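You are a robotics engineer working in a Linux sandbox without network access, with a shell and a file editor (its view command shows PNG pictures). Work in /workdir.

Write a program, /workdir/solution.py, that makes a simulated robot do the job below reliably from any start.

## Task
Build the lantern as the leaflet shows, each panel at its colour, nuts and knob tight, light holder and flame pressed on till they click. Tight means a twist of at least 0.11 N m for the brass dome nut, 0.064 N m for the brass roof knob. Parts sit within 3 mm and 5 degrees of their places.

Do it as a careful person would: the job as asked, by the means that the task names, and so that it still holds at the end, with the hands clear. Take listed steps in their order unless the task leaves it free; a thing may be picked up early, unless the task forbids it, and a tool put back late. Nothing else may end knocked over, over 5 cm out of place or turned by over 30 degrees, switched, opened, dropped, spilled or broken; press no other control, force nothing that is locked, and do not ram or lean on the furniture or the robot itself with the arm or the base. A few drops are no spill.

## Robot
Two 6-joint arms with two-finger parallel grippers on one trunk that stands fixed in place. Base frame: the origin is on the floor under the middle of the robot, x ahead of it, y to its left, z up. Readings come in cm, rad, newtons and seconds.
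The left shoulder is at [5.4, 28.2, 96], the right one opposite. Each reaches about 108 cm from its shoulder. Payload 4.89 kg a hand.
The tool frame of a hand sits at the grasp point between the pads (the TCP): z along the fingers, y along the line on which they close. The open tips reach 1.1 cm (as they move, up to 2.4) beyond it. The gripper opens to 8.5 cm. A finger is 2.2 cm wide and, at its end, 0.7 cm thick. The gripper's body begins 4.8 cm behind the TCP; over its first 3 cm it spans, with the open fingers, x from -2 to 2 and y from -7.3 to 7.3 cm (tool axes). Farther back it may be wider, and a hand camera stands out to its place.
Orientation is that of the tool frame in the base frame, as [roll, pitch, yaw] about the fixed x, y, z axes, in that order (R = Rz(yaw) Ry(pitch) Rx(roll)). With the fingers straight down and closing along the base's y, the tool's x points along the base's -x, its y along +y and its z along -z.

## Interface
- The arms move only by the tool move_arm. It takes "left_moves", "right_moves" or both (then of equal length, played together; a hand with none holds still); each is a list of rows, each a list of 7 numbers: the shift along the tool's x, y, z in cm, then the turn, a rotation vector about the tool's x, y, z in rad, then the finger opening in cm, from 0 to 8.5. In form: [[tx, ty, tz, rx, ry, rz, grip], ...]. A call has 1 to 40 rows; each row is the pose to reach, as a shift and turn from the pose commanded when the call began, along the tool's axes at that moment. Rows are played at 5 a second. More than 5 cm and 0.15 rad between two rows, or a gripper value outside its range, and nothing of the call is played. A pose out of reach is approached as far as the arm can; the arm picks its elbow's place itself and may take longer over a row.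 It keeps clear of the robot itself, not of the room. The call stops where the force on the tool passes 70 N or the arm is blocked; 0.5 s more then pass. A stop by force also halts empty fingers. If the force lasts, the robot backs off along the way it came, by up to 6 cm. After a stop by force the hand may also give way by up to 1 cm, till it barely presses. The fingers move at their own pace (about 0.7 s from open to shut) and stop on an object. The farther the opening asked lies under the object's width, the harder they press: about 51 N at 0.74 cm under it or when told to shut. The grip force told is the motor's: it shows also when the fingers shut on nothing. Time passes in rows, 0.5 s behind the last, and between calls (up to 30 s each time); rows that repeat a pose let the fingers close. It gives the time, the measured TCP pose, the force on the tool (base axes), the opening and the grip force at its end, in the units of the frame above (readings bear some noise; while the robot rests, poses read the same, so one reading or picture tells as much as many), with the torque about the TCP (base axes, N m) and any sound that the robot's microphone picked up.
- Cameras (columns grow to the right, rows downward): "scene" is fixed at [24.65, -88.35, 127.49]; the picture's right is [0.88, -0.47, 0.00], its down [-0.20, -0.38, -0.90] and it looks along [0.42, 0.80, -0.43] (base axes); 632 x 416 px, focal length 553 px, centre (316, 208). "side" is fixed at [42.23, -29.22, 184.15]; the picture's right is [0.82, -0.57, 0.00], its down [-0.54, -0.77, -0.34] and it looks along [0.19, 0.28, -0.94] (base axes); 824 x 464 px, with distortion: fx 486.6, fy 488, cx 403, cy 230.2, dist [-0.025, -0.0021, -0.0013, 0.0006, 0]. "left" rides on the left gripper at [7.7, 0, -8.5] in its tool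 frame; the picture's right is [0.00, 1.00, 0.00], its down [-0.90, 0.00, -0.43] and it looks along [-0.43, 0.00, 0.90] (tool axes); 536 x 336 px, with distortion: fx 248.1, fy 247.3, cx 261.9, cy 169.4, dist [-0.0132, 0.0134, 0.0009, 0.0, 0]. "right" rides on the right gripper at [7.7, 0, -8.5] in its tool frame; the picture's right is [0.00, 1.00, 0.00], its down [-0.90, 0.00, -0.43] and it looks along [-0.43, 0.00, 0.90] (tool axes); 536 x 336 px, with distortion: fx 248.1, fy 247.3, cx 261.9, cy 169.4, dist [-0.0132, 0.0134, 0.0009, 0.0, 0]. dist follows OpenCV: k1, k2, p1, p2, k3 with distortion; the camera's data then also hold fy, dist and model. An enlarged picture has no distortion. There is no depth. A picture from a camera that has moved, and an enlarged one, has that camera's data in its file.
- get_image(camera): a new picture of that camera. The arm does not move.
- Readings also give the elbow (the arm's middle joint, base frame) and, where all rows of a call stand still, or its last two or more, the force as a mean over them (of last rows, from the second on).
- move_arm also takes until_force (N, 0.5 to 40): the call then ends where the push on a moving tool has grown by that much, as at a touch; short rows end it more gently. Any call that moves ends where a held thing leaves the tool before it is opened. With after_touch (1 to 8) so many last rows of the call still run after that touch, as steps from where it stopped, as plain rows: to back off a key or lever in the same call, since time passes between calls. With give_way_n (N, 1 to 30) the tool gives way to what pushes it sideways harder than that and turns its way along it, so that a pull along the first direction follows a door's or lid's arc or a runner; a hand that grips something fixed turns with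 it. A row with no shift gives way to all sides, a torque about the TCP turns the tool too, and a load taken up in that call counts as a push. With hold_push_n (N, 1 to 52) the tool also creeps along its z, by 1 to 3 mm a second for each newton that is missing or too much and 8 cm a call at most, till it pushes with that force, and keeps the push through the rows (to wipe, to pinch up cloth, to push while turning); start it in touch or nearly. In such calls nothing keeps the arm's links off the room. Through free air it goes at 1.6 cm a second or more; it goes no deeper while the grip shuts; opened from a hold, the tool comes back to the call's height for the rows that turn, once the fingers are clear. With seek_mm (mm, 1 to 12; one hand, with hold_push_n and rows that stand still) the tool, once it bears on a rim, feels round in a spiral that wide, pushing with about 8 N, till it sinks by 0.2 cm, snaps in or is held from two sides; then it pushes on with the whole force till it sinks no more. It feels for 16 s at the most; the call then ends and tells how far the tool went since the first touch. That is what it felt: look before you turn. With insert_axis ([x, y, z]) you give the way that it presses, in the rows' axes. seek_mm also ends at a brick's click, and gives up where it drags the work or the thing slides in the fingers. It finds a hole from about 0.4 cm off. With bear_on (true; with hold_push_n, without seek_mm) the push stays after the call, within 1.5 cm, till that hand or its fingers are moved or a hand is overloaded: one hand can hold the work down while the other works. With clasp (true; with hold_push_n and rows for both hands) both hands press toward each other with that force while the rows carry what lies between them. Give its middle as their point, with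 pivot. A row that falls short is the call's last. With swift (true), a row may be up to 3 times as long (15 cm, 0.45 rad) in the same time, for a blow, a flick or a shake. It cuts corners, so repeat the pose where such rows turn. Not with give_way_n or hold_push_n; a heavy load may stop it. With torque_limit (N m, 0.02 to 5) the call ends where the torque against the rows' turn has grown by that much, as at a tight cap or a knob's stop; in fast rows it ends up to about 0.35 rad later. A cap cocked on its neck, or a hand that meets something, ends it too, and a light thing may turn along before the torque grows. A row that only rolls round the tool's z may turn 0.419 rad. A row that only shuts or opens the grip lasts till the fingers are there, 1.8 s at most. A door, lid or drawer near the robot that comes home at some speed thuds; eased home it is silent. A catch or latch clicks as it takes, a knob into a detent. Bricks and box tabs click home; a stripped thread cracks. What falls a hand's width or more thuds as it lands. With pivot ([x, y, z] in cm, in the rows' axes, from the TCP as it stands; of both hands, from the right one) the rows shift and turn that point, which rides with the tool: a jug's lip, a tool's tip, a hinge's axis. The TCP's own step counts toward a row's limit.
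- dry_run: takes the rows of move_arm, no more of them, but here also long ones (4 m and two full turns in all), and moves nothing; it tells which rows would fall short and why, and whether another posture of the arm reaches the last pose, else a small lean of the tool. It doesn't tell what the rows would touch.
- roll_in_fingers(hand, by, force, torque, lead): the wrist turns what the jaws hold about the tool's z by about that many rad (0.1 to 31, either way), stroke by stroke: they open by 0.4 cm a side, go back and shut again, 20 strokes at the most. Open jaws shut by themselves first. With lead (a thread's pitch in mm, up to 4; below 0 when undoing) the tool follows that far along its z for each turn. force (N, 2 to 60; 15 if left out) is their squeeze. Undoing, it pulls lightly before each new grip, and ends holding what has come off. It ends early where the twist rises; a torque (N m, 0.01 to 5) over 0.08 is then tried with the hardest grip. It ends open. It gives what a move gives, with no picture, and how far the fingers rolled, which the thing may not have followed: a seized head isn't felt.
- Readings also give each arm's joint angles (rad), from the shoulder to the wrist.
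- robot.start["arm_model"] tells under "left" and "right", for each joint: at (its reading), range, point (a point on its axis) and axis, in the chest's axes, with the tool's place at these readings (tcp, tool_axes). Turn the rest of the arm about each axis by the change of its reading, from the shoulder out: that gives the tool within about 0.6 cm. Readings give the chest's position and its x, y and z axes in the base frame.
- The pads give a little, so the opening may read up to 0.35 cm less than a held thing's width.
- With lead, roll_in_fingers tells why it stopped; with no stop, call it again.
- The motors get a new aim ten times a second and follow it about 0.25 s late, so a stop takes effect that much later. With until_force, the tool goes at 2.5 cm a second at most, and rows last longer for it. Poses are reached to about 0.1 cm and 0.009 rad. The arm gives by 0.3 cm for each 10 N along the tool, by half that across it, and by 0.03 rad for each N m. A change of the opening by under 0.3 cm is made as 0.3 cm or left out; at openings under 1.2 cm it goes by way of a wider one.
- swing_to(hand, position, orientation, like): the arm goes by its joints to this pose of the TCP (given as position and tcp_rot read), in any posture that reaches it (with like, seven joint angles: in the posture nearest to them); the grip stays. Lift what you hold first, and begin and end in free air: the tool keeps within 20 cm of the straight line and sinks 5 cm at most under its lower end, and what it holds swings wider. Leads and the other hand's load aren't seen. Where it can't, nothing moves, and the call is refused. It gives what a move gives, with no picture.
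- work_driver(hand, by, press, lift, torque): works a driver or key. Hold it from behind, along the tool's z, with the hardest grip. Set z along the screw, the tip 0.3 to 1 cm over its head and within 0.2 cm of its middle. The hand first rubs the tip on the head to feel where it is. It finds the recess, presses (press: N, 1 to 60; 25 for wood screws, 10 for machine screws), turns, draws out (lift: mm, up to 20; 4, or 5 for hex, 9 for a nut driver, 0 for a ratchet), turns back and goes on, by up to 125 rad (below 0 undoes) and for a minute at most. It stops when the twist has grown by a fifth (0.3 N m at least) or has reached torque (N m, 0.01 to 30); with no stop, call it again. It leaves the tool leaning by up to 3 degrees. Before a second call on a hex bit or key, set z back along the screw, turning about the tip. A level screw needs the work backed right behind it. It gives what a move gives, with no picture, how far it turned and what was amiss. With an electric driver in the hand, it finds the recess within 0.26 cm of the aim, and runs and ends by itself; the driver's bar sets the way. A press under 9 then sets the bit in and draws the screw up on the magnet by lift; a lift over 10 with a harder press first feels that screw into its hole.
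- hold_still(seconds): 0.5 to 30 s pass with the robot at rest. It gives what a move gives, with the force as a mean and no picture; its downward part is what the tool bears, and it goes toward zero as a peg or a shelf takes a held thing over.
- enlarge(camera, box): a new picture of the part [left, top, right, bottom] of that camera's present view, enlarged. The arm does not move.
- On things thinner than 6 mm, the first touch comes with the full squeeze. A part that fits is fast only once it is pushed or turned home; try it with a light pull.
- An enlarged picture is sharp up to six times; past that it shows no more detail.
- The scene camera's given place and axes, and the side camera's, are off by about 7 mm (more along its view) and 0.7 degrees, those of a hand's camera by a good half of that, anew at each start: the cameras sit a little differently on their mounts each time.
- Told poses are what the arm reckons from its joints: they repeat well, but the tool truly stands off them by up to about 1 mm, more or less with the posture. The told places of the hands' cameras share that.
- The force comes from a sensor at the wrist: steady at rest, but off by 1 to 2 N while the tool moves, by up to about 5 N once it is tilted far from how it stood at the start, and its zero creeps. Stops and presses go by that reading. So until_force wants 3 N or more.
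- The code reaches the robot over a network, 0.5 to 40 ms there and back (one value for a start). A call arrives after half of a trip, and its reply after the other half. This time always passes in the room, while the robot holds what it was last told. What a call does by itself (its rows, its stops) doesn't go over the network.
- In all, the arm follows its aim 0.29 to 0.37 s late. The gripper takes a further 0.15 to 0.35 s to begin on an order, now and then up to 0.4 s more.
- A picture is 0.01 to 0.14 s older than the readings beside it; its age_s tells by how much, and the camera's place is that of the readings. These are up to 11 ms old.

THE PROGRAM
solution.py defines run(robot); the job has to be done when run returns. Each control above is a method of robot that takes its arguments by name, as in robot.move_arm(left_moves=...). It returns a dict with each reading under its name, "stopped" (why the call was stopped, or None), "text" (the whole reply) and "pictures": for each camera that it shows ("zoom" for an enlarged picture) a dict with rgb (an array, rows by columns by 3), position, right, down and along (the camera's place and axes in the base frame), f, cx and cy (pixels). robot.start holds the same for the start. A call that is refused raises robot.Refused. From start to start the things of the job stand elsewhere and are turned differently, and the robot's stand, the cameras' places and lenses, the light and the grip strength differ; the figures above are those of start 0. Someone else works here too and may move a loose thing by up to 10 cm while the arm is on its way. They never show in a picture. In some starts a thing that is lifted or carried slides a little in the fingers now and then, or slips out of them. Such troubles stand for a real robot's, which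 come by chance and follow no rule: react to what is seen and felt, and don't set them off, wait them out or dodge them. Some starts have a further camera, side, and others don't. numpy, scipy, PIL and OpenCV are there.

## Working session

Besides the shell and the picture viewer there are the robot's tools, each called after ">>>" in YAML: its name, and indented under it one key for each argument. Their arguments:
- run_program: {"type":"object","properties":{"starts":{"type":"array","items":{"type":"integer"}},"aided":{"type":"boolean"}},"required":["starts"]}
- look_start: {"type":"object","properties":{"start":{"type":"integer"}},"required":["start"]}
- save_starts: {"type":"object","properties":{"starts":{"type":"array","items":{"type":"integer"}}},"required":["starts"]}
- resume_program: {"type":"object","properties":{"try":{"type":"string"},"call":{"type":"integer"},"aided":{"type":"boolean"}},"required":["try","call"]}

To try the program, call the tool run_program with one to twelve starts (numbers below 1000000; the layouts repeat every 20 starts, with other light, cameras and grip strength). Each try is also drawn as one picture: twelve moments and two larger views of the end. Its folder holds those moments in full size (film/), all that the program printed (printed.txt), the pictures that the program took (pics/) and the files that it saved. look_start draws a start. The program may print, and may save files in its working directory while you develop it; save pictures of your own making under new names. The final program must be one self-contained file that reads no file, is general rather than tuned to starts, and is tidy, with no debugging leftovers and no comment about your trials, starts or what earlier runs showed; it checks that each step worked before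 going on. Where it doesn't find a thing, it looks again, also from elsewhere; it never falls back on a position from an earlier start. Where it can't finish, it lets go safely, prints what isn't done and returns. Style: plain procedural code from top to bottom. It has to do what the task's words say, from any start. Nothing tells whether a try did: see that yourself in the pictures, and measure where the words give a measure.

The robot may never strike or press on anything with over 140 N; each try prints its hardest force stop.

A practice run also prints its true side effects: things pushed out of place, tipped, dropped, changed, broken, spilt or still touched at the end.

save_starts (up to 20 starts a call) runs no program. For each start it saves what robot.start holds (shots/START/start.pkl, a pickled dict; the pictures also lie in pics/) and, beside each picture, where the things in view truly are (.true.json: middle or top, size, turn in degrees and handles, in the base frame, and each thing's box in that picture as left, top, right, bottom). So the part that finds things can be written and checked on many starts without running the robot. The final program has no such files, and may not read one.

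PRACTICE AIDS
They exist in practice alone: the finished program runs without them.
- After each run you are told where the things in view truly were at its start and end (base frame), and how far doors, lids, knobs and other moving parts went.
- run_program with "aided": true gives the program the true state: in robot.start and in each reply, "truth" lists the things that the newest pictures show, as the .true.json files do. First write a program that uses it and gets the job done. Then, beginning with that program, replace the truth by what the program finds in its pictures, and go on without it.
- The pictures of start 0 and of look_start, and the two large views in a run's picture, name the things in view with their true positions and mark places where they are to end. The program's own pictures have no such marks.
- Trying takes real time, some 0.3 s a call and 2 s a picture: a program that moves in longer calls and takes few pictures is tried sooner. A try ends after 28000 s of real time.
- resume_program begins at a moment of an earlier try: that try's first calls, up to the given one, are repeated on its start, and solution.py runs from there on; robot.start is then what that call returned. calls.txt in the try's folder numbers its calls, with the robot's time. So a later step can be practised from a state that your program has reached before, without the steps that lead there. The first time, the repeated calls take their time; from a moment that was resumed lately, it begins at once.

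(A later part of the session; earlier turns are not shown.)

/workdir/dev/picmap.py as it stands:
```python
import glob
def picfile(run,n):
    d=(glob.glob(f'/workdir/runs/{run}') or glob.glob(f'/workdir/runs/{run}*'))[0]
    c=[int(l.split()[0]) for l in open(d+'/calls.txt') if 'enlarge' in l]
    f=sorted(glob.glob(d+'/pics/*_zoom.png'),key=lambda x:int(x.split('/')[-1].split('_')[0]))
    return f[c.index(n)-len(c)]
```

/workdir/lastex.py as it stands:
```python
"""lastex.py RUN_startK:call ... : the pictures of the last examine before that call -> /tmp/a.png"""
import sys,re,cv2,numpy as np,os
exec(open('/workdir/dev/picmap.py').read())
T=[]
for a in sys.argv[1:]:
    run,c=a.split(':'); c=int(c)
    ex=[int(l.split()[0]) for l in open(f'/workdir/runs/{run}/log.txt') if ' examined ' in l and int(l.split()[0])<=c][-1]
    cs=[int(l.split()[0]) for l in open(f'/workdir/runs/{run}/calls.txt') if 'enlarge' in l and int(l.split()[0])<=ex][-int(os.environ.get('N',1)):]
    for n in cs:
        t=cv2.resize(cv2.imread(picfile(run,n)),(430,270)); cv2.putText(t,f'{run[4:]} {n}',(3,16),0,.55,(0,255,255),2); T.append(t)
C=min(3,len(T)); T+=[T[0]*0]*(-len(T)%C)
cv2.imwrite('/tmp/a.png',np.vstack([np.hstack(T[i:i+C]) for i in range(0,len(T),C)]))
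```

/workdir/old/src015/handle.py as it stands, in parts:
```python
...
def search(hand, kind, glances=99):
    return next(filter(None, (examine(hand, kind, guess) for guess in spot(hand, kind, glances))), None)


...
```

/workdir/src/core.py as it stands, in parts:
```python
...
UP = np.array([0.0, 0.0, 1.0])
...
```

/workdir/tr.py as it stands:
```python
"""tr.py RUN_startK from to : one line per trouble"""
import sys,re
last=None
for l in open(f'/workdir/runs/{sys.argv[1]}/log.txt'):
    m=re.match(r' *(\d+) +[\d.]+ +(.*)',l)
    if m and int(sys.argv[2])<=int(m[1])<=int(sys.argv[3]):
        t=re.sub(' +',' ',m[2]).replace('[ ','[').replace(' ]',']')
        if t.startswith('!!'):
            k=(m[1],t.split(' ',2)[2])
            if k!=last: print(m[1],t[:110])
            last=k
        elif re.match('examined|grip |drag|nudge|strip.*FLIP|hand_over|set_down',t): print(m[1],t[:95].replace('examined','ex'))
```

```bash
cd /workdir && python3 tr.py 025_start65 750 1400 | cut -c1-170; python3 lg.py 025_start65 780 1400 'move|!!' | grep -v "put_panel" | cut -c1-200 | head -70
```

```text
786 ex green q 1.41 [61.98 17.36 74.68] yaw -179.2 tilt 0.0
786 grip right [61.98 17.36 84.94] z [0. 0. -1.] x [0.01 -1. 0.] w 0.3 1.7
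795 !! hover the green slipped out of the fingers
828 ex green q 1.83 [64.17 6.03 74.75] yaw 10.8 tilt 78.6
828 grip left [66.99 7.11 75.98] z [0.02 -0.22 -0.98] x [-1. -0.07 -0.] w 8.6 8.5
842 !! take the fingers did not close on the green
879 ex green q 1.82 [64.51 4.82 74.76] yaw 7.5 tilt 77.9
879 grip left [67.37 5.8 76.] z [0.01 -0.23 -0.97] x [-1. -0.03 -0.] w 8.6 8.5
894 !! take the fingers did not close on the green
927 ex green q 1.82 [64.6 3.52 74.73] yaw 4.2 tilt 78.3
927 grip left [67.51 4.35 75.98] z [-0. -0.22 -0.97] x [-1. 0.02 -0.] w 8.6 8.5
927 drag green
932 !! take the green lies where no hand can take it
966 strip identify FLIPPED up 0.16
966 ex green q 1.82 [64.21 2.2 74.9] yaw 13.2 tilt 80.9
966 grip left [67.21 2.62 75.91] z [-0.03 -0.2 -0.98] x [-0.99 0.14 -0.] w 8.6 8.5
971 !! take the green is no longer where it was seen
1007 strip identify FLIPPED up 0.16
1007 ex green q 1.84 [64.19 2.16 74.94] yaw 12.6 tilt 80.8
1007 grip left [66.94 0.75 76.18] z [0.04 0.27 -0.96] x [-0.99 0.14 -0.] w 8.6 8.5
1022 !! take the fingers did not close on the green
1056 strip identify FLIPPED up 0.16
1056 ex green q 1.84 [64.54 3.8 74.95] yaw 9.2 tilt 81.0
1056 grip left [67.55 4.15 75.95] z [-0.04 -0.21 -0.98] x [-0.99 0.17 -0.] w 8.6 8.5
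1056 drag green
1061 !! take the green lies where no hand can take it
1095 ex green q 1.84 [68.36 2.57 75.51] yaw 9.7 tilt 85.2
1095 grip left [68.85 -0.59 76.63] z [0.33 0.21 -0.92] x [-0.53 0.85 0.] w 8.6 8.5
1110 !! take the green slipped out of the fingers
1143 strip identify FLIPPED up 0.07
1143 ex green q 1.84 [70.45 4.35 75.53] yaw 9.4 tilt 86.1
1143 grip left [72.5 2.13 75.82] z [-0.16 -0.09 -0.98] x [-0.49 0.87 -0.] w 8.6 8.5
1158 !! take the green slipped out of the fingers
1191 ex green q 1.83 [68.81 3.66 75.44] yaw 1.0 tilt 85.3
1191 grip left [73.67 -3.86 76.08] z [-0.22 -0.12 -0.97] x [-0.47 0.88 -0.] w 8.6 8.5
1191 drag green
1196 !! take the green lies where no hand can take it
1231 strip identify FLIPPED up -0.12
1231 ex green q 1.90 [69.31 -1.73 75.69] yaw 83.4 tilt 96.9
1231 grip left [67.36 -7.36 75.83] z [0.18 -0.04 -0.98] x [0.19 0.98 -0.] w 8.6 8.5
1244 hand_over left False
1260 !! hand_over the green slipped out of the fingers
1300 ex green q 0.00 [68.91 -5.05 87.9] yaw -63.1 tilt 35.4
1310 strip identify FLIPPED up -0.00
1310 ex green q 0.00 [85.98 5.59 76.85] yaw -168.0 tilt 90.0
1316 strip identify FLIPPED up -0.00
1316 ex green q 0.00 [85.08 11.29 76.85] yaw -168.0 tilt 90.0
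1320 ex green q 0.00 [80.12 37.15 74.35] yaw -156.0 tilt 18.4
1328 ex green q 0.00 [81.84 -16.3 76.85] yaw -168.0 tilt 90.0
1333 strip identify FLIPPED up -0.00
1333 ex green q 0.00 [77.98 4.62 76.85] yaw -168.0 tilt 90.0
1339 ex green q 0.00 [75.24 23.9 76.85] yaw -168.0 tilt 90.0
1345 ex green q 0.00 [83.65 -25.96 75.92] yaw -156.0 tilt 38.4
1353 strip identify FLIPPED up -0.00
1353 ex green q 0.00 [83.82 42.63 78.43] yaw -168.0 tilt 90.0
1357 strip identify FLIPPED up -0.00
1357 ex green q 0.00 [88.32 25.23 78.43] yaw -168.0 tilt 90.0
1361 strip identify FLIPPED up -0.00
1361 ex green q 0.00 [87.72 28.53 78.43] yaw -168.0 tilt 90.0
1367 strip identify FLIPPED up -0.00
1367 ex green q 0.00 [82.56 18.25 75.71] yaw -168.0 tilt 90.0
1371 strip identify FLIPPED up -0.00
1371 ex green q 0.00 [76.56 42.25 76.85] yaw -168.0 tilt 90.0
1375 strip identify FLIPPED up -0.00
1375 ex green q 0.00 [77.16 38.95 76.85] yaw -168.0 tilt 90.0
1383 ex green q 0.00 [76.11 -25.19 91.38] yaw -168.0 tilt 90.0
1387 strip identify FLIPPED up -0.00
1387 ex green q 0.00 [82.37 -28.86 82.53] yaw 7.5 tilt 90.0
1400 ex base q 1.39 [75.13 -21.67 74.18] yaw 0.5 tilt 0.0
 792 1380.8 move r {u3.0} [61.84 17.41 84.78] F [0.8 -0.1 0.6] w 1.71 | 
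 794 1384.6 move r {u25.0} [61.83 17.39 87.83] F [0.6 -0.2 -0.4] w 0.27 | 
 795 1387.0 move r {} [69.9 0.48 89.87] F [0.5 0.7 -0.1] w 0.0 | s10 (right hand): the held thing left the tool; the commanded pose is now the measured one
 795 1387.0 !! hover the green slipped out of the fingers
 836 1469.4 move l {u3.0} [66.81 7.32 76.71] F [-0.5 -0.5 0.2] w 8.51 | s18 TOUCH
 839 1479.7 move l {'hold_push_n': np.float64(14.9)} [67.14 5.11 75.72] F [-1.4 1.5 16.6] w 8.7 | 
 842 1485.6 !! take the fingers did not close on the green
 887 1565.0 move l {u3.0} [67.2 6.03 76.72] F [-0.1 0.1 0.] w 8.51 | s19 TOUCH
 890 1575.3 move l {'hold_push_n': np.float64(14.9)} [67.43 3.74 75.7] F [0. 2. 15.2] w 8.7 | 
 893 1581.8 move l {} [67.43 3.61 76.16] F [-1.1 -0.2 2.9] w 7.68 | s3 (left hand): the held thing left the tool; the commanded pose is now the measured one
 894 1583.0 !! take the fingers did not close on the green
 931 1649.3 move r {u3.0} [66.51 3.51 77.94] F [-0.1 0.3 1.4] w 2.05 | s14 TOUCH
 932 1655.9 move r {'hold_push_n': np.float64(6.2)} [64.27 1. 77.6] F [1.3 3.2 5.4] w 2.09 | 
 932 1655.9 !! take the green lies where no hand can take it
 971 1721.6 !! take the green is no longer where it was seen
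1015 1798.5 move l {u3.0} [66.86 0.42 76.89] F [-0.3 -1.4 0.4] w 8.51 | s16 TOUCH
1018 1808.8 move l {'hold_push_n': np.float64(16.6)} [67.27 2.7 75.92] F [-1.2 0.6 17.] w 8.7 | 
1019 1811.6 move l {} [67.25 2.68 76.18] F [-0.8 -0.4 3.7] w 8.36 | s3 (left hand): the held thing left the tool; the commanded pose is now the measured one
1022 1816.0 !! take the fingers did not close on the green
1060 1883.2 move r {u3.0} [69.85 0.02 78.48] F [-0.8 0.4 1.8] w 2.05 | s15 TOUCH
1061 1889.8 move r {'hold_push_n': np.float64(6.5)} [68.57 -6.79 77.9] F [-0.4 0.2 6.2] w 2.05 | 
1061 1889.8 !! take the green lies where no hand can take it
1103 1961.0 move l {u3.0} [68.62 -0.83 77.4] F [-0.9 -0.8 2.5] w 8.51 | s10 TOUCH
1106 1971.1 move l {'hold_push_n': np.float64(17.3)} [70.97 0.5 76.12] F [-2.2 -0.8 15.7] w 8.78 | 
1110 1977.1 move l {u25.0} [70.8 0.54 76.87] F [-0.1 -0.9 0.5] w 7.3 | s4 (left hand): the held thing left the tool; the commanded pose is now the measured one
1110 1977.1 !! take the green slipped out of the fingers
1153 2054.1 move l {u3.0} [72.79 2.26 76.52] F [-0.5 -0.7 -1.3] w 8.47 | s19 TOUCH
1156 2064.6 move l {'hold_push_n': np.float64(14.3)} [70.8 1.08 75.83] F [-1.5 1. 14.4] w 8.59 | 
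1158 2067.9 move l {u25.0} [70.62 1.08 77.89] F [-0.7 -0.5 -1.3] w 8.25 | s7 (left hand): the held thing left the tool; the commanded pose is now the measured one
1158 2067.9 !! take the green slipped out of the fingers
1195 2132.4 move r {u3.0} [69.13 -2.89 78.15] F [-0.5 0.1 1.7] w 2.01 | s14 TOUCH
1196 2139.0 move r {'hold_push_n': np.float64(6.1)} [64.56 -8.11 77.58] F [0.6 0.9 4.5] w 2.05 | 
1196 2139.0 !! take the green lies where no hand can take it
1239 2212.6 move l {u3.0} [67.32 -7.35 75.94] F [-0.1 -0.9 0.9] w 8.51 | s14 TOUCH
1242 2222.8 move l {'hold_push_n': np.float64(16.2)} [69.24 -7.77 75.32] F [-7.1 4.1 15.4] w 8.63 | 
1244 2226.5 move l {u25.0} [69.34 -7.74 77.48] F [-1.1 -1.1 -1.5] w 8.63 | 
1256 2252.1 move r {u4.0} [72.76 -8.73 95.3] F [-0.9 0.5 0.5] w 2.43 | 
1259 2257.6 move r {u30.0} [73.21 -9.2 96.35] F [-1.9 1.3 0.6] w 0.27 | s7 TOUCH
1260 2258.8 move l {} [66.22 0.49 97.15] F [0.9 -0.1 -2.9] w 8.63 | s4 (right hand): the held thing left the tool; the commanded pose is now the measured one
1260 2258.8 !! hand_over the green slipped out of the fingers
```

```bash
cd /workdir && N=1 python3 lastex.py 025_start65:842 025_start65:894 025_start65:932 025_start65:971 025_start65:1022 025_start65:1061 025_start65:1110 025_start65:1158 025_start65:1196 025_start65:1260 025_start65:1388
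```

```text
(no output)
```

View /tmp/a.png

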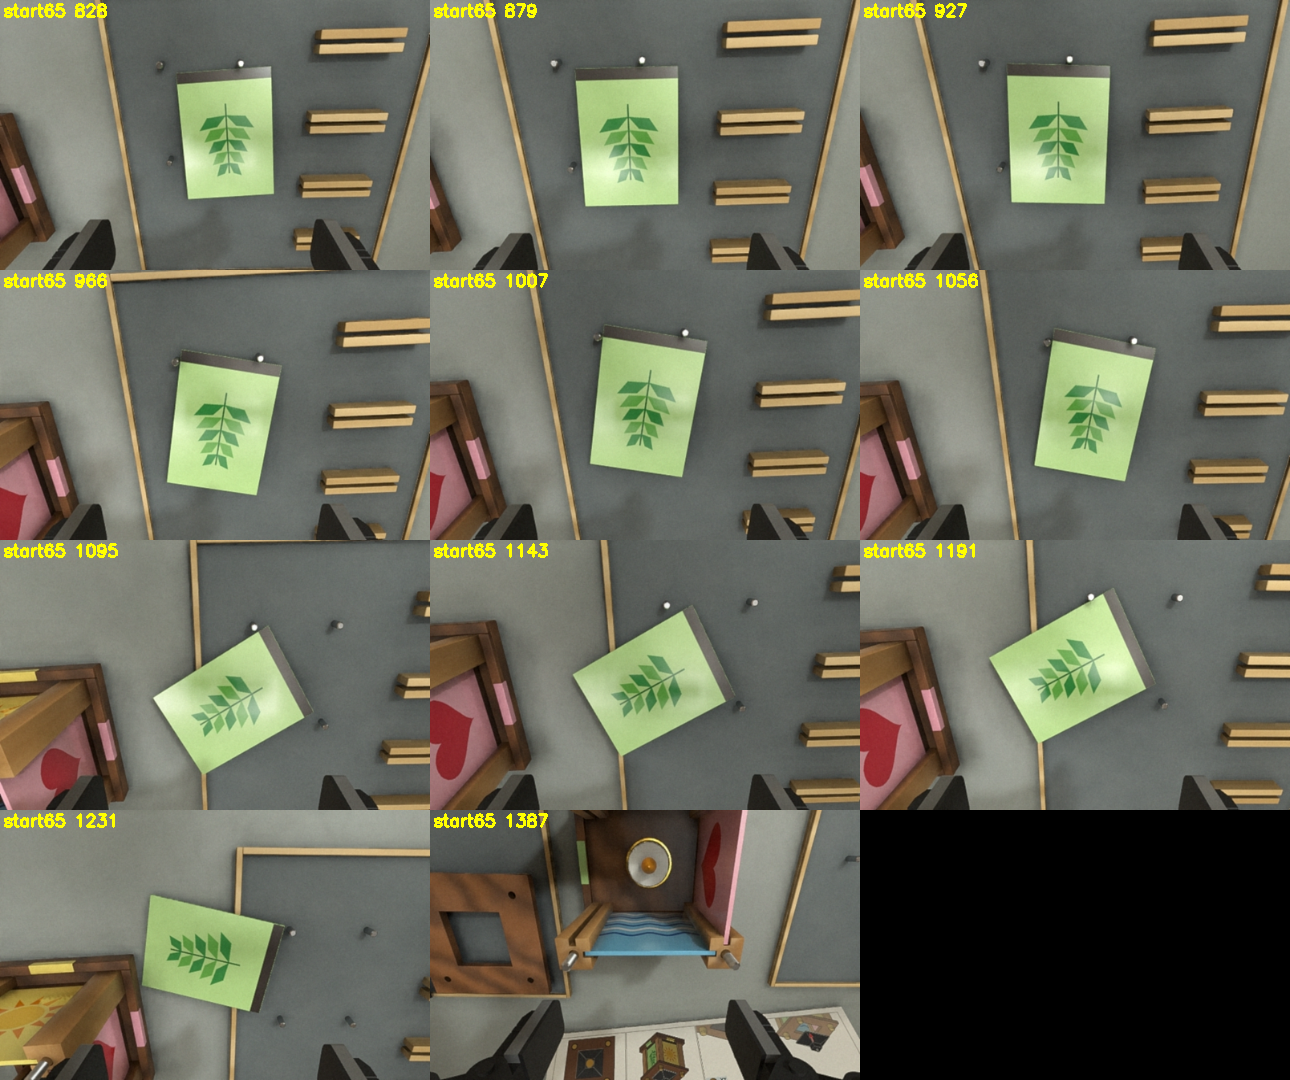

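```bash
cd /workdir && grep -E "^ *(12(39|4[0-9]|5[0-9]|6[0-4])) " runs/025_start65/res.txt | cut -c1-210; python3 lg.py 025_start65 1244 1262 | cut -c1-200; python3 - <<'E'
import cv2,numpy as np
exec(open('dev/picmap.py').read())
def lst(run,a,b):
    return [int(l.split()[0]) for l in open(f'runs/{run}/calls.txt') if 'enlarge' in l and a<=int(l.split()[0])<=b]
T=[]
for run,n in [('025_start65',c) for c in lst('025_start65',1236,1262)]:
    t=cv2.resize(cv2.imread(picfile(run,n)),(430,270)); cv2.putText(t,f'{run[4:]} {n}',(3,16),0,.55,(0,255,255),2); T.append(t)
import glob
for f in sorted(glob.glob('runs/025_start65/film/*'))[7:10]:
    t=cv2.resize(cv2.imread(f),(430,270)); cv2.putText(t,f[-12:],(3,16),0,.55,(0,255,255),2); T.append(t)
C=3; T+=[T[0]*0]*(-len(T)%C)
cv2.imwrite('/tmp/a.png',np.vstack([np.hstack(T[i:i+C]) for i in range(0,len(T),C)]))
E
```

```text
1239 l n14 move [ 0.5  -0.1  -2.69] err mm [-0.09 -0.24  2.89] rot mrad [-4.  0. -4.] F [-0.1 -0.9  0.9] w 8.51 0N {'until_force': 3.0}
1240 l n2  move [0.  0.  0.1] err mm [ 0.53 -0.44  0.09] rot mrad [-4. -1. -4.] F [-0.2 -0.8  0.4] w 8.51 0N 
1241 l n6  move [ 0.89 -0.17  0.  ] err mm [ 0.14 -0.19 -0.01] rot mrad [-4. -1. -4.] F [-0.8 -0.4  0.2] w 8.51 0N 
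1242 l n34 move [ 0.98 -0.19 -0.51] err mm [ 0.95 -0.87 -2.  ] rot mrad [ 3.  5. -7.] F [-7.1  4.1 15.4] w 8.63 1N {'hold_push_n': np.float64(16.2)}
1243 l n3  move [0. 0. 0.] err mm [ 1.05 -0.87 -2.2 ] rot mrad [ 2. 10. -7.] F [-7.5  3.8 15.6] w 8.63 19N 
1244 l n7  move [0. 0. 3.] err mm [  1.95  -0.57 -10.4 ] rot mrad [-0. -2. -7.] F [-1.1 -1.1 -1.5] w 8.63 20N {'until_force': 25.0}
1245 l n10 move [ 0.   0.  20.9] err mm [ 0.  -0.2  0.3] rot mrad [-0. -2. -7.] F [-0.7 -0.8 -1.2] w 8.63 19N 
1246 l n15 move [1.35 1.06 0.  ] err mm [-0.14  0.24  0.5 ] rot mrad [ 0.  7. -3.] F [ 0.7 -0.3 -2.5] w 8.63 19N 
1247 l n4  move [ 0.    0.   -6.62] err mm [0.26 0.54 0.51] rot mrad [-0. -1. -4.] F [ 0.8  0.3 -1.8] w 8.63 19N 
1248 r n10 move [25.27 15.8  -6.96] err mm [-0.51  2.17  0.59] rot mrad [2. 3. 6.] F [-1.5  0.5  0.2] w 2.43 0N 
1249 r n2  move [ 0.05 -0.22 -0.06] err mm [ 0.19 -0.73 -0.21] rot mrad [3. 4. 4.] F [-1.5  0.6  0.9] w 2.43 0N 
1250 r n7  move [ 0. 22.  0.] err mm [-1.71 -0.23  0.89] rot mrad [1. 3. 4.] F [ 0.   0.2 -0.2] w 2.43 0N 
1251 r n13 move [ 0.17  0.02 -0.09] err mm [ 0.39 -0.43 -0.01] rot mrad [6. 2. 3.] F [-1.5  0.7  0.3] w 2.43 0N 
1253 r n13 move [0. 0. 0.] err mm [ 0.49 -0.03  0.79] rot mrad [4. 1. 7.] F [-0.9  0.7  0.4] w 2.43 0N 
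1255 r n2  move [-0.32  0.29 -1.26] err mm [-0.1   0.04  0.15] rot mrad [4. 1. 8.] F [-0.8  0.8  0.7] w 2.43 0N 
1256 r n19 move [-2.25  2.18 -4.52] err mm [ 0.63 -0.02  0.36] rot mrad [4. 1. 8.] F [-0.9  0.5  0.5] w 2.43 0N {'until_force': 4.0}
1257 r n3  move [0. 0. 0.] err mm [ 0.73 -0.02  0.36] rot mrad [-2.  2.  1.] F [-0.2  0.9  0.8] w 0.30 34N 
1258 l n3  move [0. 0. 0.] err mm [-0.04  0.04  0.31] rot mrad [ 2. -2. -0.] F [ 0.5  0.1 -2.1] w 8.63 1N 
1259 r n16 move [ 3.28 -3.16  6.58] err mm [-27.63  26.93 -54.9 ] rot mrad [9. 7. 4.] F [-1.9  1.3  0.6] w 0.27 33N {'until_force': 30.0}
1261 r n3  move [0. 0. 0.] err mm [ 0.15 -0.32 -0.24] rot mrad [10.  2.  4.] F [-1.1  0.6  0.2] w 1.22 0N 
1262 r n2  move [0. 0. 0.] err mm [ 0.15 -0.22 -0.24] rot mrad [10.  2.  4.] F [-1.2  1.   0.1] w 1.22 0N 
1263 l n3  move [0. 0. 0.] err mm [-0.1  0.  -0.1] rot mrad [0. 0. 0.] F [ 0.9 -0.1 -2.8] w 8.63 1N 
1264 l n2  move [0. 0. 0.] err mm [-0.1  0.  -0.1] rot mrad [0. 0. 0.] F [ 0.9 -0.6 -3.1] w 8.63 0N 
1244 2226.5 move l {u25.0} [69.34 -7.74 77.48] F [-1.1 -1.1 -1.5] w 8.63 | 
1244 2226.5 hand_over left False
1244 2226.5 meeting [72.48 -8.4 95.26] takes [-0.4 0.4 -0.83] gives [0.48 -0.75 -0.45] tips [0. 0. 7.91] views 1
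1254 2246.5 meas #368 green n2 sh 0.99 [68.49 -4.67 86.82] yaw -63.3 tilt 34.7 
1254 2246.5 meas #369 green n2 sh 0.76 [68.27 -4.45 86.4] yaw -63.4 tilt 35.0 
1254 2246.5 meas #370 green n2 sh 0.44 [67.62 -4.55 85.02] yaw -62.9 tilt 32.3 
1254 2246.5 meas #371 green n2 sh 0.25 [68.15 -4.01 84.22] yaw -64.3 tilt 37.9 
1254 2246.5 strip hand_over kept up 0.82
1256 2252.1 move r {u4.0} [72.76 -8.73 95.3] F [-0.9 0.5 0.5] w 2.43 | 
1259 2257.6 move r {u30.0} [73.21 -9.2 96.35] F [-1.9 1.3 0.6] w 0.27 | s7 TOUCH
1260 2258.8 move l {} [66.22 0.49 97.15] F [0.9 -0.1 -2.9] w 8.63 | s4 (right hand): the held thing left the tool; the commanded pose is now the measured one
1260 2258.8 !! hand_over the green slipped out of the fingers
1260 2258.8 !! put_panel the green slipped out of the fingers
1260 2258.8 back_off
```

View /tmp/a.png

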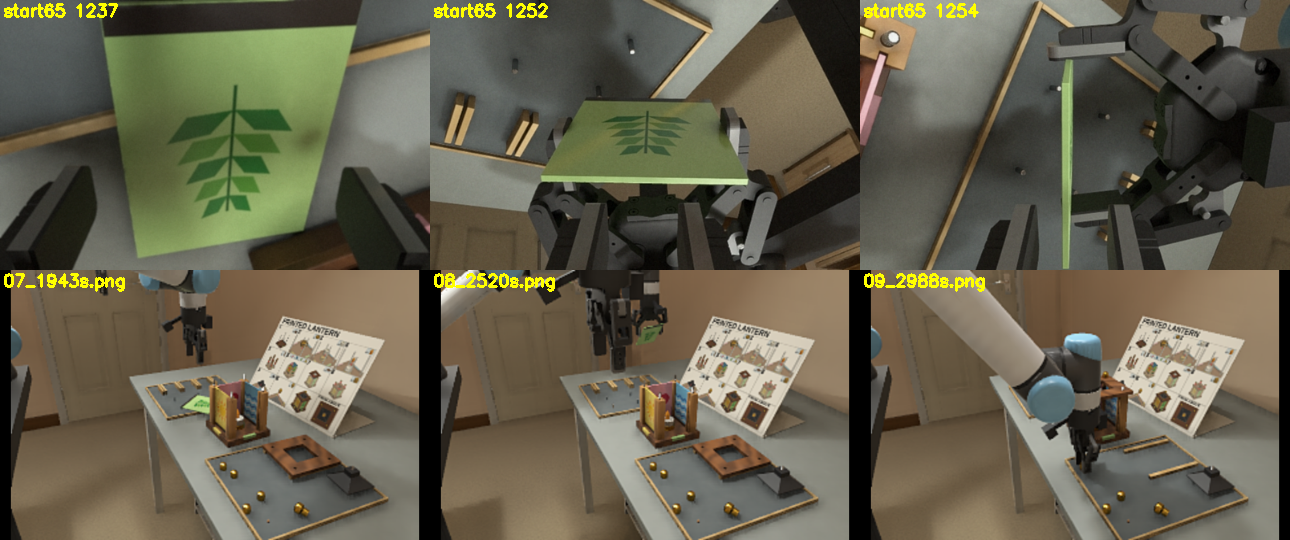

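```bash
cd /workdir && cat > /tmp/t6.py <<'E'
import glob,re,os
for d in sorted(glob.glob('runs/019_start*')+glob.glob('runs/02[0135]_start*')):
    if not os.path.exists(d+'/log.txt'): continue
    L=open(d+'/log.txt').read().split('\n')
    for col in ('blue','yellow','pink','green'):
        ev=[];on=False;out='?'
        for l in L:
            if re.search(r'!! put_panel the %s (slipped|.*inject)'%col,l) or (re.search('INJECT|inject',l) and col in l): on=True
            if not on: continue
            m=re.search(r'examined %s q (\S+) \[ *(\S+) +(\S+) +([\d.]+) *\] yaw (\S+) tilt (\S+)'%col,l)
            if m and float(m.group(1))>.9: ev.append('@%s(%.0f,%.0f,%.1f t%.0f)'%(l.split()[0],*[float(m.group(i)) for i in (2,3,4,6)]) if not any(e[0]=='@' for e in ev) else '')
            m=re.search(r'grip (left|right).* w (\S+)',l)
            if m: ev.append('E' if m.group(2)=='8.6' else 'F')
            if 'grip none' in l: ev.append('0')
            if re.search(r'\d drag ',l): ev.append('d')
            if re.search(r'\d hand_over ',l): ev.append('H')
            m=re.search(r'move . \{.until_force.: 30.0\}.*\| (.*)',l)
            if m: ev.append('(stuck)' if m.group(1).strip() else '(out)')
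            if '!! put_panel' in l: ev.append(' ' + ('slip' if 'slipped' in l else 'x'))
            if 'GAVE UP '+col in l: out='FAIL'; break
            if 'CHECKPOINT '+col in l: out='ok'; break
        if on: print(os.path.basename(d)[:3]+d[-3:].replace('t','_'),col,out,''.join(ev)[:170])
E
python3 /tmp/t6.py; cat dev/x5.py
```

```text
019_21 blue FAIL  slip@723(82,10,74.6 t82)E xEH xH xH xH xH xH xH xH xH xH x
019_31 blue FAIL  slip@947(50,-95,79.8 t90) x x
021_35 blue FAIL  slip@666(78,5,74.2 t90)0 x0 x0 x0 x0 x0 x
021_35 yellow ok  slip@964(77,35,74.5 t0)F
021_35 pink ok  slip@1074(68,1,74.2 t90)EH(stuck)
021_35 green FAIL  slip@1207(66,31,76.0 t90)EH slipEH slipE xEH slipE xEH slip
021_37 blue FAIL  slip@545(77,-2,75.5 t92)E xE xE xE x0 xE x0 x
021_37 yellow ok  slip@860(84,1,76.1 t90)EH(out)
021_37 pink ok  slip@984(80,11,75.2 t72)EH(out)H
021_37 green ok  slip@1111(68,17,74.8 t0)F
021_38 blue ok  slip@911(79,4,76.2 t90)EH slip0 x0 xEH(out)
021_38 yellow ok  slip@1183(63,11,74.7 t76)0 xEH(out)
021_38 pink FAIL  slip@1409(68,-108,78.3 t89)F xF xF xF x
021_38 green ok  slip@1676(80,-2,74.2 t77)EH(out)
021_42 blue FAIL  slip@753(79,7,72.3 t5)F x xHH x x xHH x x xH x
021_42 yellow ok  slip@1167(76,24,74.5 t4)F
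021_42 pink ok  slip
021_42 green ok  slip@1384(61,25,74.8 t0)F
021_43 blue ok  slip@532(76,11,73.6 t15)F x xHH
021_43 yellow ok  slip@816(73,18,74.5 t0)F
021_43 pink ok  slip@931(65,18,74.6 t0)F
021_43 green ok  slip@1047(57,17,74.5 t0)F x
021_44 blue ok  slip x@663(75,-23,76.6 t40)FH
021_44 yellow FAIL  slip@791(72,7,74.0 t0)F x xHH x x
021_44 pink ok  slip
021_44 green ok  slip@1303(60,23,74.9 t0)F slipE xEH(stuck)
021_45 blue FAIL  slip x@521(90,-7,74.2 t89)F xF
021_45 pink FAIL  slip@816(82,-14,74.6 t91)0 x0 x0 x
021_45 green FAIL  slip@1078(81,-14,74.1 t83)EH(stuck) x xHH
021_47 blue FAIL  slip@782(75,-1,74.3 t90)E xE x0 xE x0 x
021_47 yellow FAIL  slip@1102(84,-3,74.6 t90)E x0 x0 x0 x0 x
021_47 pink FAIL  slip@1400(77,23,74.7 t0)F x xHH
021_47 green ?  slip@1819(68,25,74.4 t4)F x xH
023_48 blue ok  slip@443(84,8,75.8 t94)E xE xEd xEH(stuck)
023_51 green ok  slip@587(58,34,76.0 t0)F
023_53 yellow FAIL  slip@443(68,5,74.3 t91)0d xE xEd xE xE xEd xE slip
023_53 pink ok  slip@791(69,32,77.0 t100)E xE xEd xEH(stuck)
023_54 blue ok  slip@353(80,-3,74.3 t79)EH(stuck)
023_54 pink FAIL  slip@560(62,15,74.7 t84)E x x
023_55 yellow ok  slip@433(77,35,76.0 t0)F
023_56 yellow FAIL  slip@457(75,3,74.8 t88)E x0d xEd xE xE x0d xE
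023_57 blue ok  slip@322(76,-3,76.2 t90)E xEd xEH slipE xEH(stuck)
023_57 yellow FAIL  slip@596(76,-5,75.1 t90)E xE xEd xE xE xEd x
023_57 pink ok  slip@936(75,14,74.7 t0)F
023_58 pink ok  slip@462(69,20,87.6 t180)FH
023_58 green ok  slip@588(61,18,77.9 t0)F
023_59 blue ok  slip@452(86,20,75.8 t90)E xEd xE xE xEd xEH(stuck)
025_61 blue ok  slip@686(91,16,74.0 t17)FHHH
025_65 green FAIL  slip@828(64,6,74.8 t79)E xE xEd xE xE xEd xE slipE slipEd xEH(stuck) slip

class Done(Exception): pass
PAR={}
_edge=edge_grips
def edge_grips(kind,T):
    g=_edge(kind,T); out=[]
    for n,(c,G) in enumerate(g):
        side,al=(1,-1)[n//6],(0,-3,3)[n//2%3]
        if abs(al)==PAR['along']:
            toward=-np.sign(G[2,1])*0+np.sign(G[2,1])*G[:3,1]
            out.append((c-2*toward[:2]@unit((PAR['home']-middle(kind,T))[:2]+1e-6),G))
    return out
def rubbing(T, G):
    side = np.sign(G[2, 1])
    across, tilt = level(bearing(side * G[:3, 1])), np.arcsin(abs(G[2, 1]))
    tip = frame(apply(G, (0, -4.25 * side, tip_reach(8.5))))
    along = apply(inv(T), tip[:3, 3])[2]
    near, far = sorted((apply(T, (0, y, along)) - tip[:3, 3] for y in (PANEL_WIDTH / 2, -PANEL_WIDTH / 2)), key=across.dot)
    way, turn = PAR['way'] + max(0.0, near[2]) * np.tan(tilt), tilt - np.arcsin(np.clip(far[2] - 0.3, 0, 5) / 8.5)+PAR['over']
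    return [shifted(tip, np.r_[(way + PAR['run'] * t) * across, turn * np.clip(1.6 * t - 0.5, 0, 1) * np.cross(UP, across)]) @ inv(tip) @ G
            for t in np.linspace(0, 1, 26)]
def straddle(hand, kind, T):
    poses = rubbing(T, S['aim', hand]); z0=tcp(hand)[2,3]
    go(hand, poses[0], step=0.2)
    play(hand, poses[:1] * 8 + poses, hold_push_n=PAR['push'] + force(hand)[2])
    G=tcp(hand); tips=[apply(G,(0,s*4.3,tip_reach(8.5)))[2] for s in (-np.sign(poses[0][2,1]),np.sign(poses[0][2,1]))]
    txt='TRIAL push %d along %d run %.1f over %.2f %s w %.2f tips %.2f %.2f F %s'%(PAR['push'],PAR['along'],PAR['run'],PAR['over'],hand[0],opening(hand),*tips,force(hand).round(1))
    try: close_on(hand,kind,T,G,PANEL_WIDTH); ok='OK w %.2f'%opening(hand)
    except Trouble: ok='FAIL'
    S['held',hand]=None; L(txt,ok)
    set_fingers(hand,8.5)
    A=S['aim',hand]; side=np.sign(poses[0][2,1]); across=level(bearing(side*A[:3,1])); tip=frame(apply(A,(0,-4.25*side,tip_reach(8.5))))
    try:
        play(hand,[shifted(tip,np.r_[0.4*t*across,-0.2*t*np.cross(UP,across)])@inv(tip)@A for t in np.linspace(0,1,12)],hold_push_n=14)
        go(hand,frame(1.5*UP-0.6*across)@S['aim',hand])
    except Trouble: pass
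    raise Done()
def main(robot):
    begin(robot); r=random.Random(int(np.asarray(robot.start['pictures']['scene']['rgb'],float).sum())); CAP[0]=900
    persist(get_bearings); checkpoint('prep')
    home=vec(*(S['leaflet']-(27,-3,0))[:2],TABLE); PAR.update(home=home,along=0,way=1.0,run=1.3,over=0,push=6)
    h='left'; tilt=0.11
    for push in (5,10,15,22):
        G=frame(home,rot([tilt,0,0]))@tips_at((0,4.25,0),0,0,8.5)
        travel(h,raised(G,1.5),grip=8.5); lower(h,2.0,3.0,0.2); A=S['aim',h]; out=[]
        for d in (0,0.25,0.25,0.5):
            A=S['aim',h]; play(h,[frame((0,d*t,0))@A for t in np.linspace(0,1,8)],hold_push_n=push+0.); out.append('%.2f F%s z%.2f'%(opening(h),force(h)[1:].round(1),tcp(h)[2,3]))
        L('RUB',push,' | '.join(out)); go(h,raised(S['aim',h],2))
    def lay():
        if not carrier(): take('blue',*locate('blue'),[])
        hand=carrier(); H=S['held',hand][1]
        P=min((frame(home+(0,-6*s,1.0),rz(s*QUARTER)@rot([0,0.45,0])@rz(b)) for s in(1,-1) for b in (0,np.pi)),key=lambda P:abs(posture(hand,P@inv(H))[2])+9*(not reachable(hand,P@inv(H))))
        travel(hand,P@inv(H)); lower(hand,2.0,3.0,0.2); part_with(hand); set_fingers(hand,6.0); go(hand,S['aim',hand]@frame((0,0,-7)))
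    persist(lay); last=S['last']
    for n in range(12):
        PAR.update(push=r.choice((6,11,16,22)),along=r.choice((0,0,3)),over=r.choice((0,0.02)),**r.choice((dict(way=1.0,run=1.3),dict(way=0.7,run=0.8))))
        S.update(last=last,failed=[],attempt=1)
        try:
            for hand in OTHER: go(hand,above(hand,S['aim',hand]))
            T,V=locate('blue'); last=T; take('blue',T,V,[])
            L('TRIAL other grip'); persist(lay); last=S['last']
        except Done: pass
        except Trouble as e: L('TRIAL trouble',e)
```

```bash
cd /workdir && cat dev/m3.py; echo ------; cat dev/wrap.py | cut -c1-220; cat build.sh; grep -h RUB runs/024_start2[12]/log.txt | cut -c1-200; grep -h "TRIAL push" runs/024_*/log.txt | cut -c1-150
```

```text
NAMES='prep holder near light flame post0 post1 post2 post3 blue yellow pink green square frame nut0 nut1 nut2 nut3 roof knob'.split()
def job(first,last='knob',skip=(),most=900):
    for name,(_,step,*a) in list(zip(NAMES,JOB))[NAMES.index(first):NAMES.index(last)+1]:
        if name in skip: continue
        CAP[1]=S['now']['time']+most
        try: persist(globals()[step.__name__],*a)
        except (Trouble,StepUp) as e:
            print('GAVE UP',name,e); L('GAVE UP',name,e); CAP[1]=S['now']['time']+300
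            if name in('prep','post0','post1','post2','post3','frame'): break
            if name=='holder': skip=(*skip,'near','light','flame')
            if name=='light': skip=(*skip,'flame')
            if name=='roof': skip=(*skip,'knob')
            try: persist(stand_clear)
            except (Trouble,StepUp): break
        checkpoint(name)
    CAP[1]=1e9
    persist(stand_clear)
def main(robot):
    begin(robot)
    INJECT['rnd'].seed(int(np.asarray(robot.start['pictures']['scene']['rgb'],float).sum()))
    INJECT['p']={'panel':.4,'frame':.6,'nut':.45,'roof':.6,'knob':.7}; CAP[0]=5200
    job('prep','knob',skip=('light','flame'),most=650)
------


# ==== dev instrumentation
import pickle, traceback, time, re, base64, zlib
import sys
LAST=[]; LOG=[]; CALLS=[0]; KEEP=[]
np.set_printoptions(suppress=True,linewidth=220,precision=2)
def L(*a): LOG.append('%4d %6.1f '%(CALLS[0],S.get('now',{}).get('time',0))+' '.join(str(x) for x in a))
class TimeUp(BaseException): pass
CAP=[4200,1e9]
class StepUp(BaseException): pass
class Spy:
    def __init__(s,r): s.r=r; s.start=r.start; s.Refused=r.Refused; s.truth={}
    def __getattr__(s,n):
        f=getattr(s.r,n)
        def g(**k):
            if S['now']['time']>CAP[0]: raise TimeUp()
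            if S['now']['time']>CAP[1]: CAP[1]=1e9; raise StepUp('step time')
            CALLS[0]+=1; rep=f(**k)
            if 'truth' in rep: s.last=rep['truth']
            if n not in('enlarge',):
                opt={a:b for a,b in k.items() if not a.endswith('_moves')}
                h='left' if 'left_moves' in k or k.get('hand')=='left' else 'right'
                if 'time' in rep: S['now']=rep
                extra=[l for l in rep['text'].split('\n') if not re.match(r'(left|right)(_| joints allow)|time|chest|camera|picture',l) and l.strip()]
                if opt or extra or rep.get('stopped'):
                    L('  ',n[:4],h[0],opt,np.array(rep.get(h+'_position',0)),'F',np.array(rep.get(h+'_force',0)).round(1),'w',rep.get(h+'_gripper_width'),'|',re.sub(r' \(\w+ hand\): the force on the tool changed.*?tool g
            return rep
        return g
def _overlay(view,model,T):
    im=np.ascontiguousarray(view['rgb'].clip(0,255).astype('u1'))
    hands=[apply(inv(T),c) for c in view.get('fingers',[])]
    for name,pieces,covers in model:
        P,N=outline(view,pieces,covers+hands,T,7)
        for u in to_pixels(view,apply(T,P)): cv2.circle(im,(int(round(u[0]*16)),int(round(u[1]*16))),12,(0,255,255),-1,cv2.LINE_AA,4)
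    return im
_fit=fit; NF=[0]
def fit(model,place,spread,views,*a,**k):
    x,share=_fit(model,place,spread,views,*a,**k); NF[0]+=1
    kind=next((n for n,m in MODELS.items() if m[0][1] is model[0][1]),'x')
    LAST[:]=['#%d %s n%d sh %.2f'%(NF[0],kind,len(views),share)]
    if sys._getframe(1).f_code.co_name=='refit': return x,share
    if sys._getframe(1).f_code.co_name not in('measure',): L('  fit',LAST[0],np.round(x,2).tolist())
    cv2.imwrite('f%03d_%s.jpg'%(NF[0],kind),np.hstack([_overlay(v,model,place(x,v))[:330] for v in views[-3:]])[:,:,::-1])
    return x,share
def _pose(T): return '%s yaw %.1f tilt %.1f'%(T[:3,3],np.degrees(bearing(T[:3,0])),np.degrees(np.arccos(np.clip(T[2,2],-1,1))))
def _near(kind,T):
    l=[t for t in getattr(S['robot'],'last',[]) if isinstance(t,dict) and {'light':'tea light'}.get(kind,kind) in t['name']] if 'last' in S['robot'].__dict__ else []
    if not l: return ''
    m=middle(kind,T); t=min(l,key=lambda t:norm(vec(*t['centre'])-m))
    return 'TRUE %s z%s y%s t%s'%(t['centre'][:2],t['foot_top_z'][0],t['yaw'],t.get('tilt',''))
_measure=measure
def measure(kind,*a,**k):
    share,T=_measure(kind,*a,**k); L('  meas',LAST[0],_pose(T),_near(kind,T)); return share,T
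_agree=agreement
def agreement(*a):
    r=_agree(*a); LOG[-1]+=' ag %.2f'%r; return r
_detect=detect
def detect(view,kind,*a,**k):
    r=_detect(view,kind,*a,**k)
    if r and sys._getframe(2).f_code.co_name!='survey': L('  detect',kind,'z%.1f'%a[1][2],' '.join('%.2f(%.0f,%.0f)%s'%(s,*middle(kind,T)[:2],'t%d'%np.degrees(np.arccos(np.clip(T[2,2],-1,1))) if T[2,2]<.99 else '') for s
    return r
def _traced(n):
    f=globals()[n]
    def g(*a,**k):
        L(n,*[x for x in a if isinstance(x,(str,int))])
        try: r=f(*a,**k)
        except Trouble as e: L('!!',n,e); raise
        if isinstance(r,np.ndarray) and r.shape==(4,4): L('  ->',n,_pose(r))
        elif isinstance(r,(bool,np.bool_,float)): L('  ->',n,round(float(r),2))
        return r
    globals()[n]=g
for _n in list(globals()):
    if _n.startswith('put_') or _n in('calibrate','take','set_down','square_posts','press','free_place','find_lantern','hand_over','draw_near','hover','enter','seat','screw_on','locate','is_there','seems_unmoved','back_o
_check=check_hold
def check_hold(hand,*a):
    kind,H=S['held',hand]; n=NF[0]; keep={}
    global look
    l0=look
    def l1(*a,**k): keep['v']=l0(*a,**k); return keep['v']
    look=l1
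    try: return _check(hand,*a)
    except Trouble as e: L('!! check_hold',e); raise
    finally:
        look=l0
        if S['held',hand] and 'v' in keep:
            N=S['held',hand][1]; v=keep['v']; T=inv(eye(v))@v['tool']@N
            sh=_fit(MODELS[kind],lambda x,view:T,[1e-4],[v],(.05,))[1]
            L('  hold #%d'%NF[0],hand[0],kind,'fits',NF[0]-n,'sh %.2f'%sh,'d',apply(N@inv(H),(0,0,1.2))-(0,0,1.2),'rot',rotvec((N@inv(H))[:3,:3]))
            cv2.imwrite('f%03d_hold.jpg'%NF[0],_overlay(v,MODELS[kind],T)[:,:,::-1])
_choose=choose_grip
def choose_grip(kind,*a):
    r=_choose(kind,*a)
    if r is None: L('  grip none'); return r
    G=r[2]; L('  grip',r[0],G[:3,3],'z',G[:3,2],'x',G[:3,0],'w',r[3],r[4]); return r
_meeting=meeting
def meeting(*a):
    r=_meeting(*a); G=r[0]@r[1]; L('  meeting',G[:3,3],'takes',G[:3,2],'gives',(r[0]@inv(S['held',a[0]][1]))[:3,2],'tips',apply(r[1],(0,0,2.36)),'views',len(r[2])); return r
_examine=examine
def examine(kind,*a):
    r=_examine(kind,*a); L('  examined',kind,'q %.2f'%r[0],_pose(r[1])); return r
_strip=by_strip
def by_strip(c,T,views):
    r=_strip(c,T,views); L('  strip',sys._getframe(1).f_code.co_name,'kept' if r is T else 'FLIPPED','up %.2f'%r[2,2]); return r
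_play=play; RES=[]
def play(hand,poses,**o):
    a=S['aim',hand]; r=_play(hand,poses,**o); n=tcp(hand)
    RES.append('%4d %s n%-2d move %s err mm %s rot mrad %s F %s w %.2f %.0fN %s'%(CALLS[0],hand[0],len(poses),poses[-1][:3,3]-a[:3,3],10*(n[:3,3]-poses[-1][:3,3]),(1000*rotvec(n[:3,:3]@poses[-1][:3,:3].T)).round(),force(
    return r
import random
INJECT={'p':{},'due':{},'rnd':random.Random(0),'n':{}}
_close=close_on
def close_on(hand,kind,*a):
    _close(hand,kind,*a); r=INJECT['rnd']; k='panel' if kind in SIDES else kind
    INJECT['due'][hand]=None
    if r.random()<INJECT['p'].get(k,0) and S['attempt']==0:
        INJECT['due'][hand]=r.uniform(.8,3.) if r.random()<.3 else r.uniform(3,75); L('  will drop',kind,'after %.0f'%INJECT['due'][hand])
_move=Spy.__getattr__
def _getattr(s,n):
    g=_move(s,n)
    if n!='move_arm': return g
    def m(**k):
        h='left' if 'left_moves' in k else 'right'; rows=k[h+'_moves']; due=INJECT['due'].get(h)
        if due is None or not S['held',h] or rows[-1][6]>opening(h)+.2: return g(**k)
        way=np.cumsum(np.linalg.norm(np.diff(np.r_[np.zeros((1,3)),np.array(rows)[:,:3]],axis=0),axis=1))
        if way[-1]<due or S['width',h]>7 or sys._getframe(2).f_code.co_name=='x':
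            INJECT['due'][h]=max(.1,due-way[-1]); return g(**k)
        i=int(np.argmax(way>=due)); INJECT['due'][h]=None
        rep=g(**{**k,h+'_moves':rows[:i+1]})
        if rep['stopped']: return rep
        g(**{h+'_moves':[[0.]*6+[float(min(8.5,opening(h)+1.0))]]*5}); rep=dict(g(**{h+'_moves':[[0.]*6+[rows[-1][6]]]*3}))
        L('  !! INJECTED drop of',S['held',h][0],'at',np.array(rep[h+'_position'])); rep['stopped']='(%s hand): the held thing left the tool'%h; return rep
    return m
Spy.__getattr__=_getattr
def checkpoint(name):
    L('CHECKPOINT',name)
    pickle.dump({k:v for k,v in S.items() if k not in('robot','now')}|{'calls':CALLS[0]},open('ck_%s.pkl'%name,'wb'))
def restore(robot,blob):
    S.clear(); S.update(pickle.loads(zlib.decompress(base64.b64decode(blob)))); CALLS[0]=S.pop('calls'); S['robot']=robot; S['now']=robot.start
def run(robot):
    t0=time.time()
    try: main(Spy(robot))
    except TimeUp: L('!! TIME UP'); print('TIME UP')
    except Exception as e:
        L(traceback.format_exc()); print('FAILED',traceback.format_exc()[-200:])
    print('calls',CALLS[0],'cpu %.0f'%time.process_time(),'real %.0f'%(time.time()-t0))
    open('res.txt','w').write('\n'.join(RES)+'\n')
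    open('log.txt','w').write('\n'.join(LOG)+'\n')
#!/bin/bash
# build.sh [dev main file]
cd /workdir; SRC="src/core.py src/motion.py src/vision.py src/parts.py src/detect.py src/handle.py src/steps.py"
if [ -n "$1" ]; then cat $SRC dev/wrap.py $1 > solution.py; else cat $SRC > solution.py; fi
python3 -m py_compile solution.py && (python3 -m pyflakes solution.py 2>/dev/null | head; wc -l solution.py)
  41   89.4 RUB 5 8.57 F[-0.9  4.9] z75.53 | 8.53 F[-2.9  4.1] z75.55 | 8.53 F[-3.2  5.1] z75.54 | 8.53 F[-2.7  4. ] z75.56
  50  106.2 RUB 10 8.61 F[-3.3 10.3] z75.42 | 8.57 F[-3.  10.9] z75.49 | 8.57 F[-5.4  9. ] z75.52 | 8.57 F[-6.3 10. ] z75.50
  60  124.0 RUB 15 8.61 F[-5.1 14.1] z75.35 | 8.57 F[-5.4 15.2] z75.44 | 8.57 F[-8.  13.6] z75.45 | 8.57 F[-8.8 14.3] z75.46
  70  141.5 RUB 22 8.67 F[-7.4 20.2] z75.22 | 8.63 F[-10.2  22.1] z75.24 | 8.57 F[-8.3 22.4] z75.35 | 8.57 F[-12.7  20.2] z75.40
  41   90.4 RUB 5 8.58 F[-0.9  6.1] z75.54 | 8.51 F[-2.4  5.2] z75.55 | 8.51 F[-1.   3.4] z75.56 | 8.51 F[-1.9  4.7] z75.54
  50  108.2 RUB 10 8.61 F[-2.7  9.3] z75.46 | 8.58 F[-5.   8.7] z75.49 | 8.58 F[-3.7 10.1] z75.50 | 8.58 F[-5.8  9.4] z75.49
  60  127.1 RUB 15 8.64 F[-4.6 13.6] z75.32 | 8.58 F[-4.9 15.5] z75.43 | 8.58 F[-7.5 14.9] z75.47 | 8.58 F[-8.3 13.5] z75.46
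  70  145.8 RUB 22 8.67 F[-6.7 19.9] z75.24 | 8.64 F[-8.9 22.1] z75.26 | 8.58 F[-7.8 22. ] z75.40 | 8.58 F[-11.7  19.6] z75.38
 114  233.9 TRIAL push 16 along 3 run 0.8 over 0.02 l w 8.67 tips 74.04 74.06 F [-5.8 -1.3 16.5] OK w 8.67
 112  237.7 TRIAL push 6 along 0 run 1.3 over 0.00 l w 8.64 tips 74.01 74.11 F [-4.5 -1.1  6.6] OK w 8.64
 122  258.8 TRIAL push 6 along 0 run 0.8 over 0.00 l w 8.63 tips 74.02 74.10 F [-1.5 -0.7  5. ] OK w 8.63
 128  268.2 TRIAL push 6 along 3 run 1.3 over 0.02 l w 8.55 tips 74.31 74.27 F [-3.8 -2.1  7.6] FAIL
 164  347.0 TRIAL push 16 along 3 run 0.8 over 0.02 l w 8.64 tips 74.04 74.04 F [-3.3 -1.9 15.2] OK w 8.64
 111  234.7 TRIAL push 22 along 3 run 0.8 over 0.02 l w 8.64 tips 74.03 74.09 F [-6.2 -4.5 20.5] OK w 8.64
 124  265.7 TRIAL push 6 along 0 run 1.3 over 0.00 l w 8.56 tips 74.04 74.14 F [-0.5  2.4  6.9] FAIL
 115  237.7 TRIAL push 11 along 0 run 1.3 over 0.00 l w 8.64 tips 73.98 74.08 F [-3.7 -3.   9.9] OK w 8.64
 132  292.4 TRIAL push 6 along 0 run 1.3 over 0.02 l w 8.64 tips 74.23 74.11 F [2.3 0.6 6.3] OK w 8.64
```

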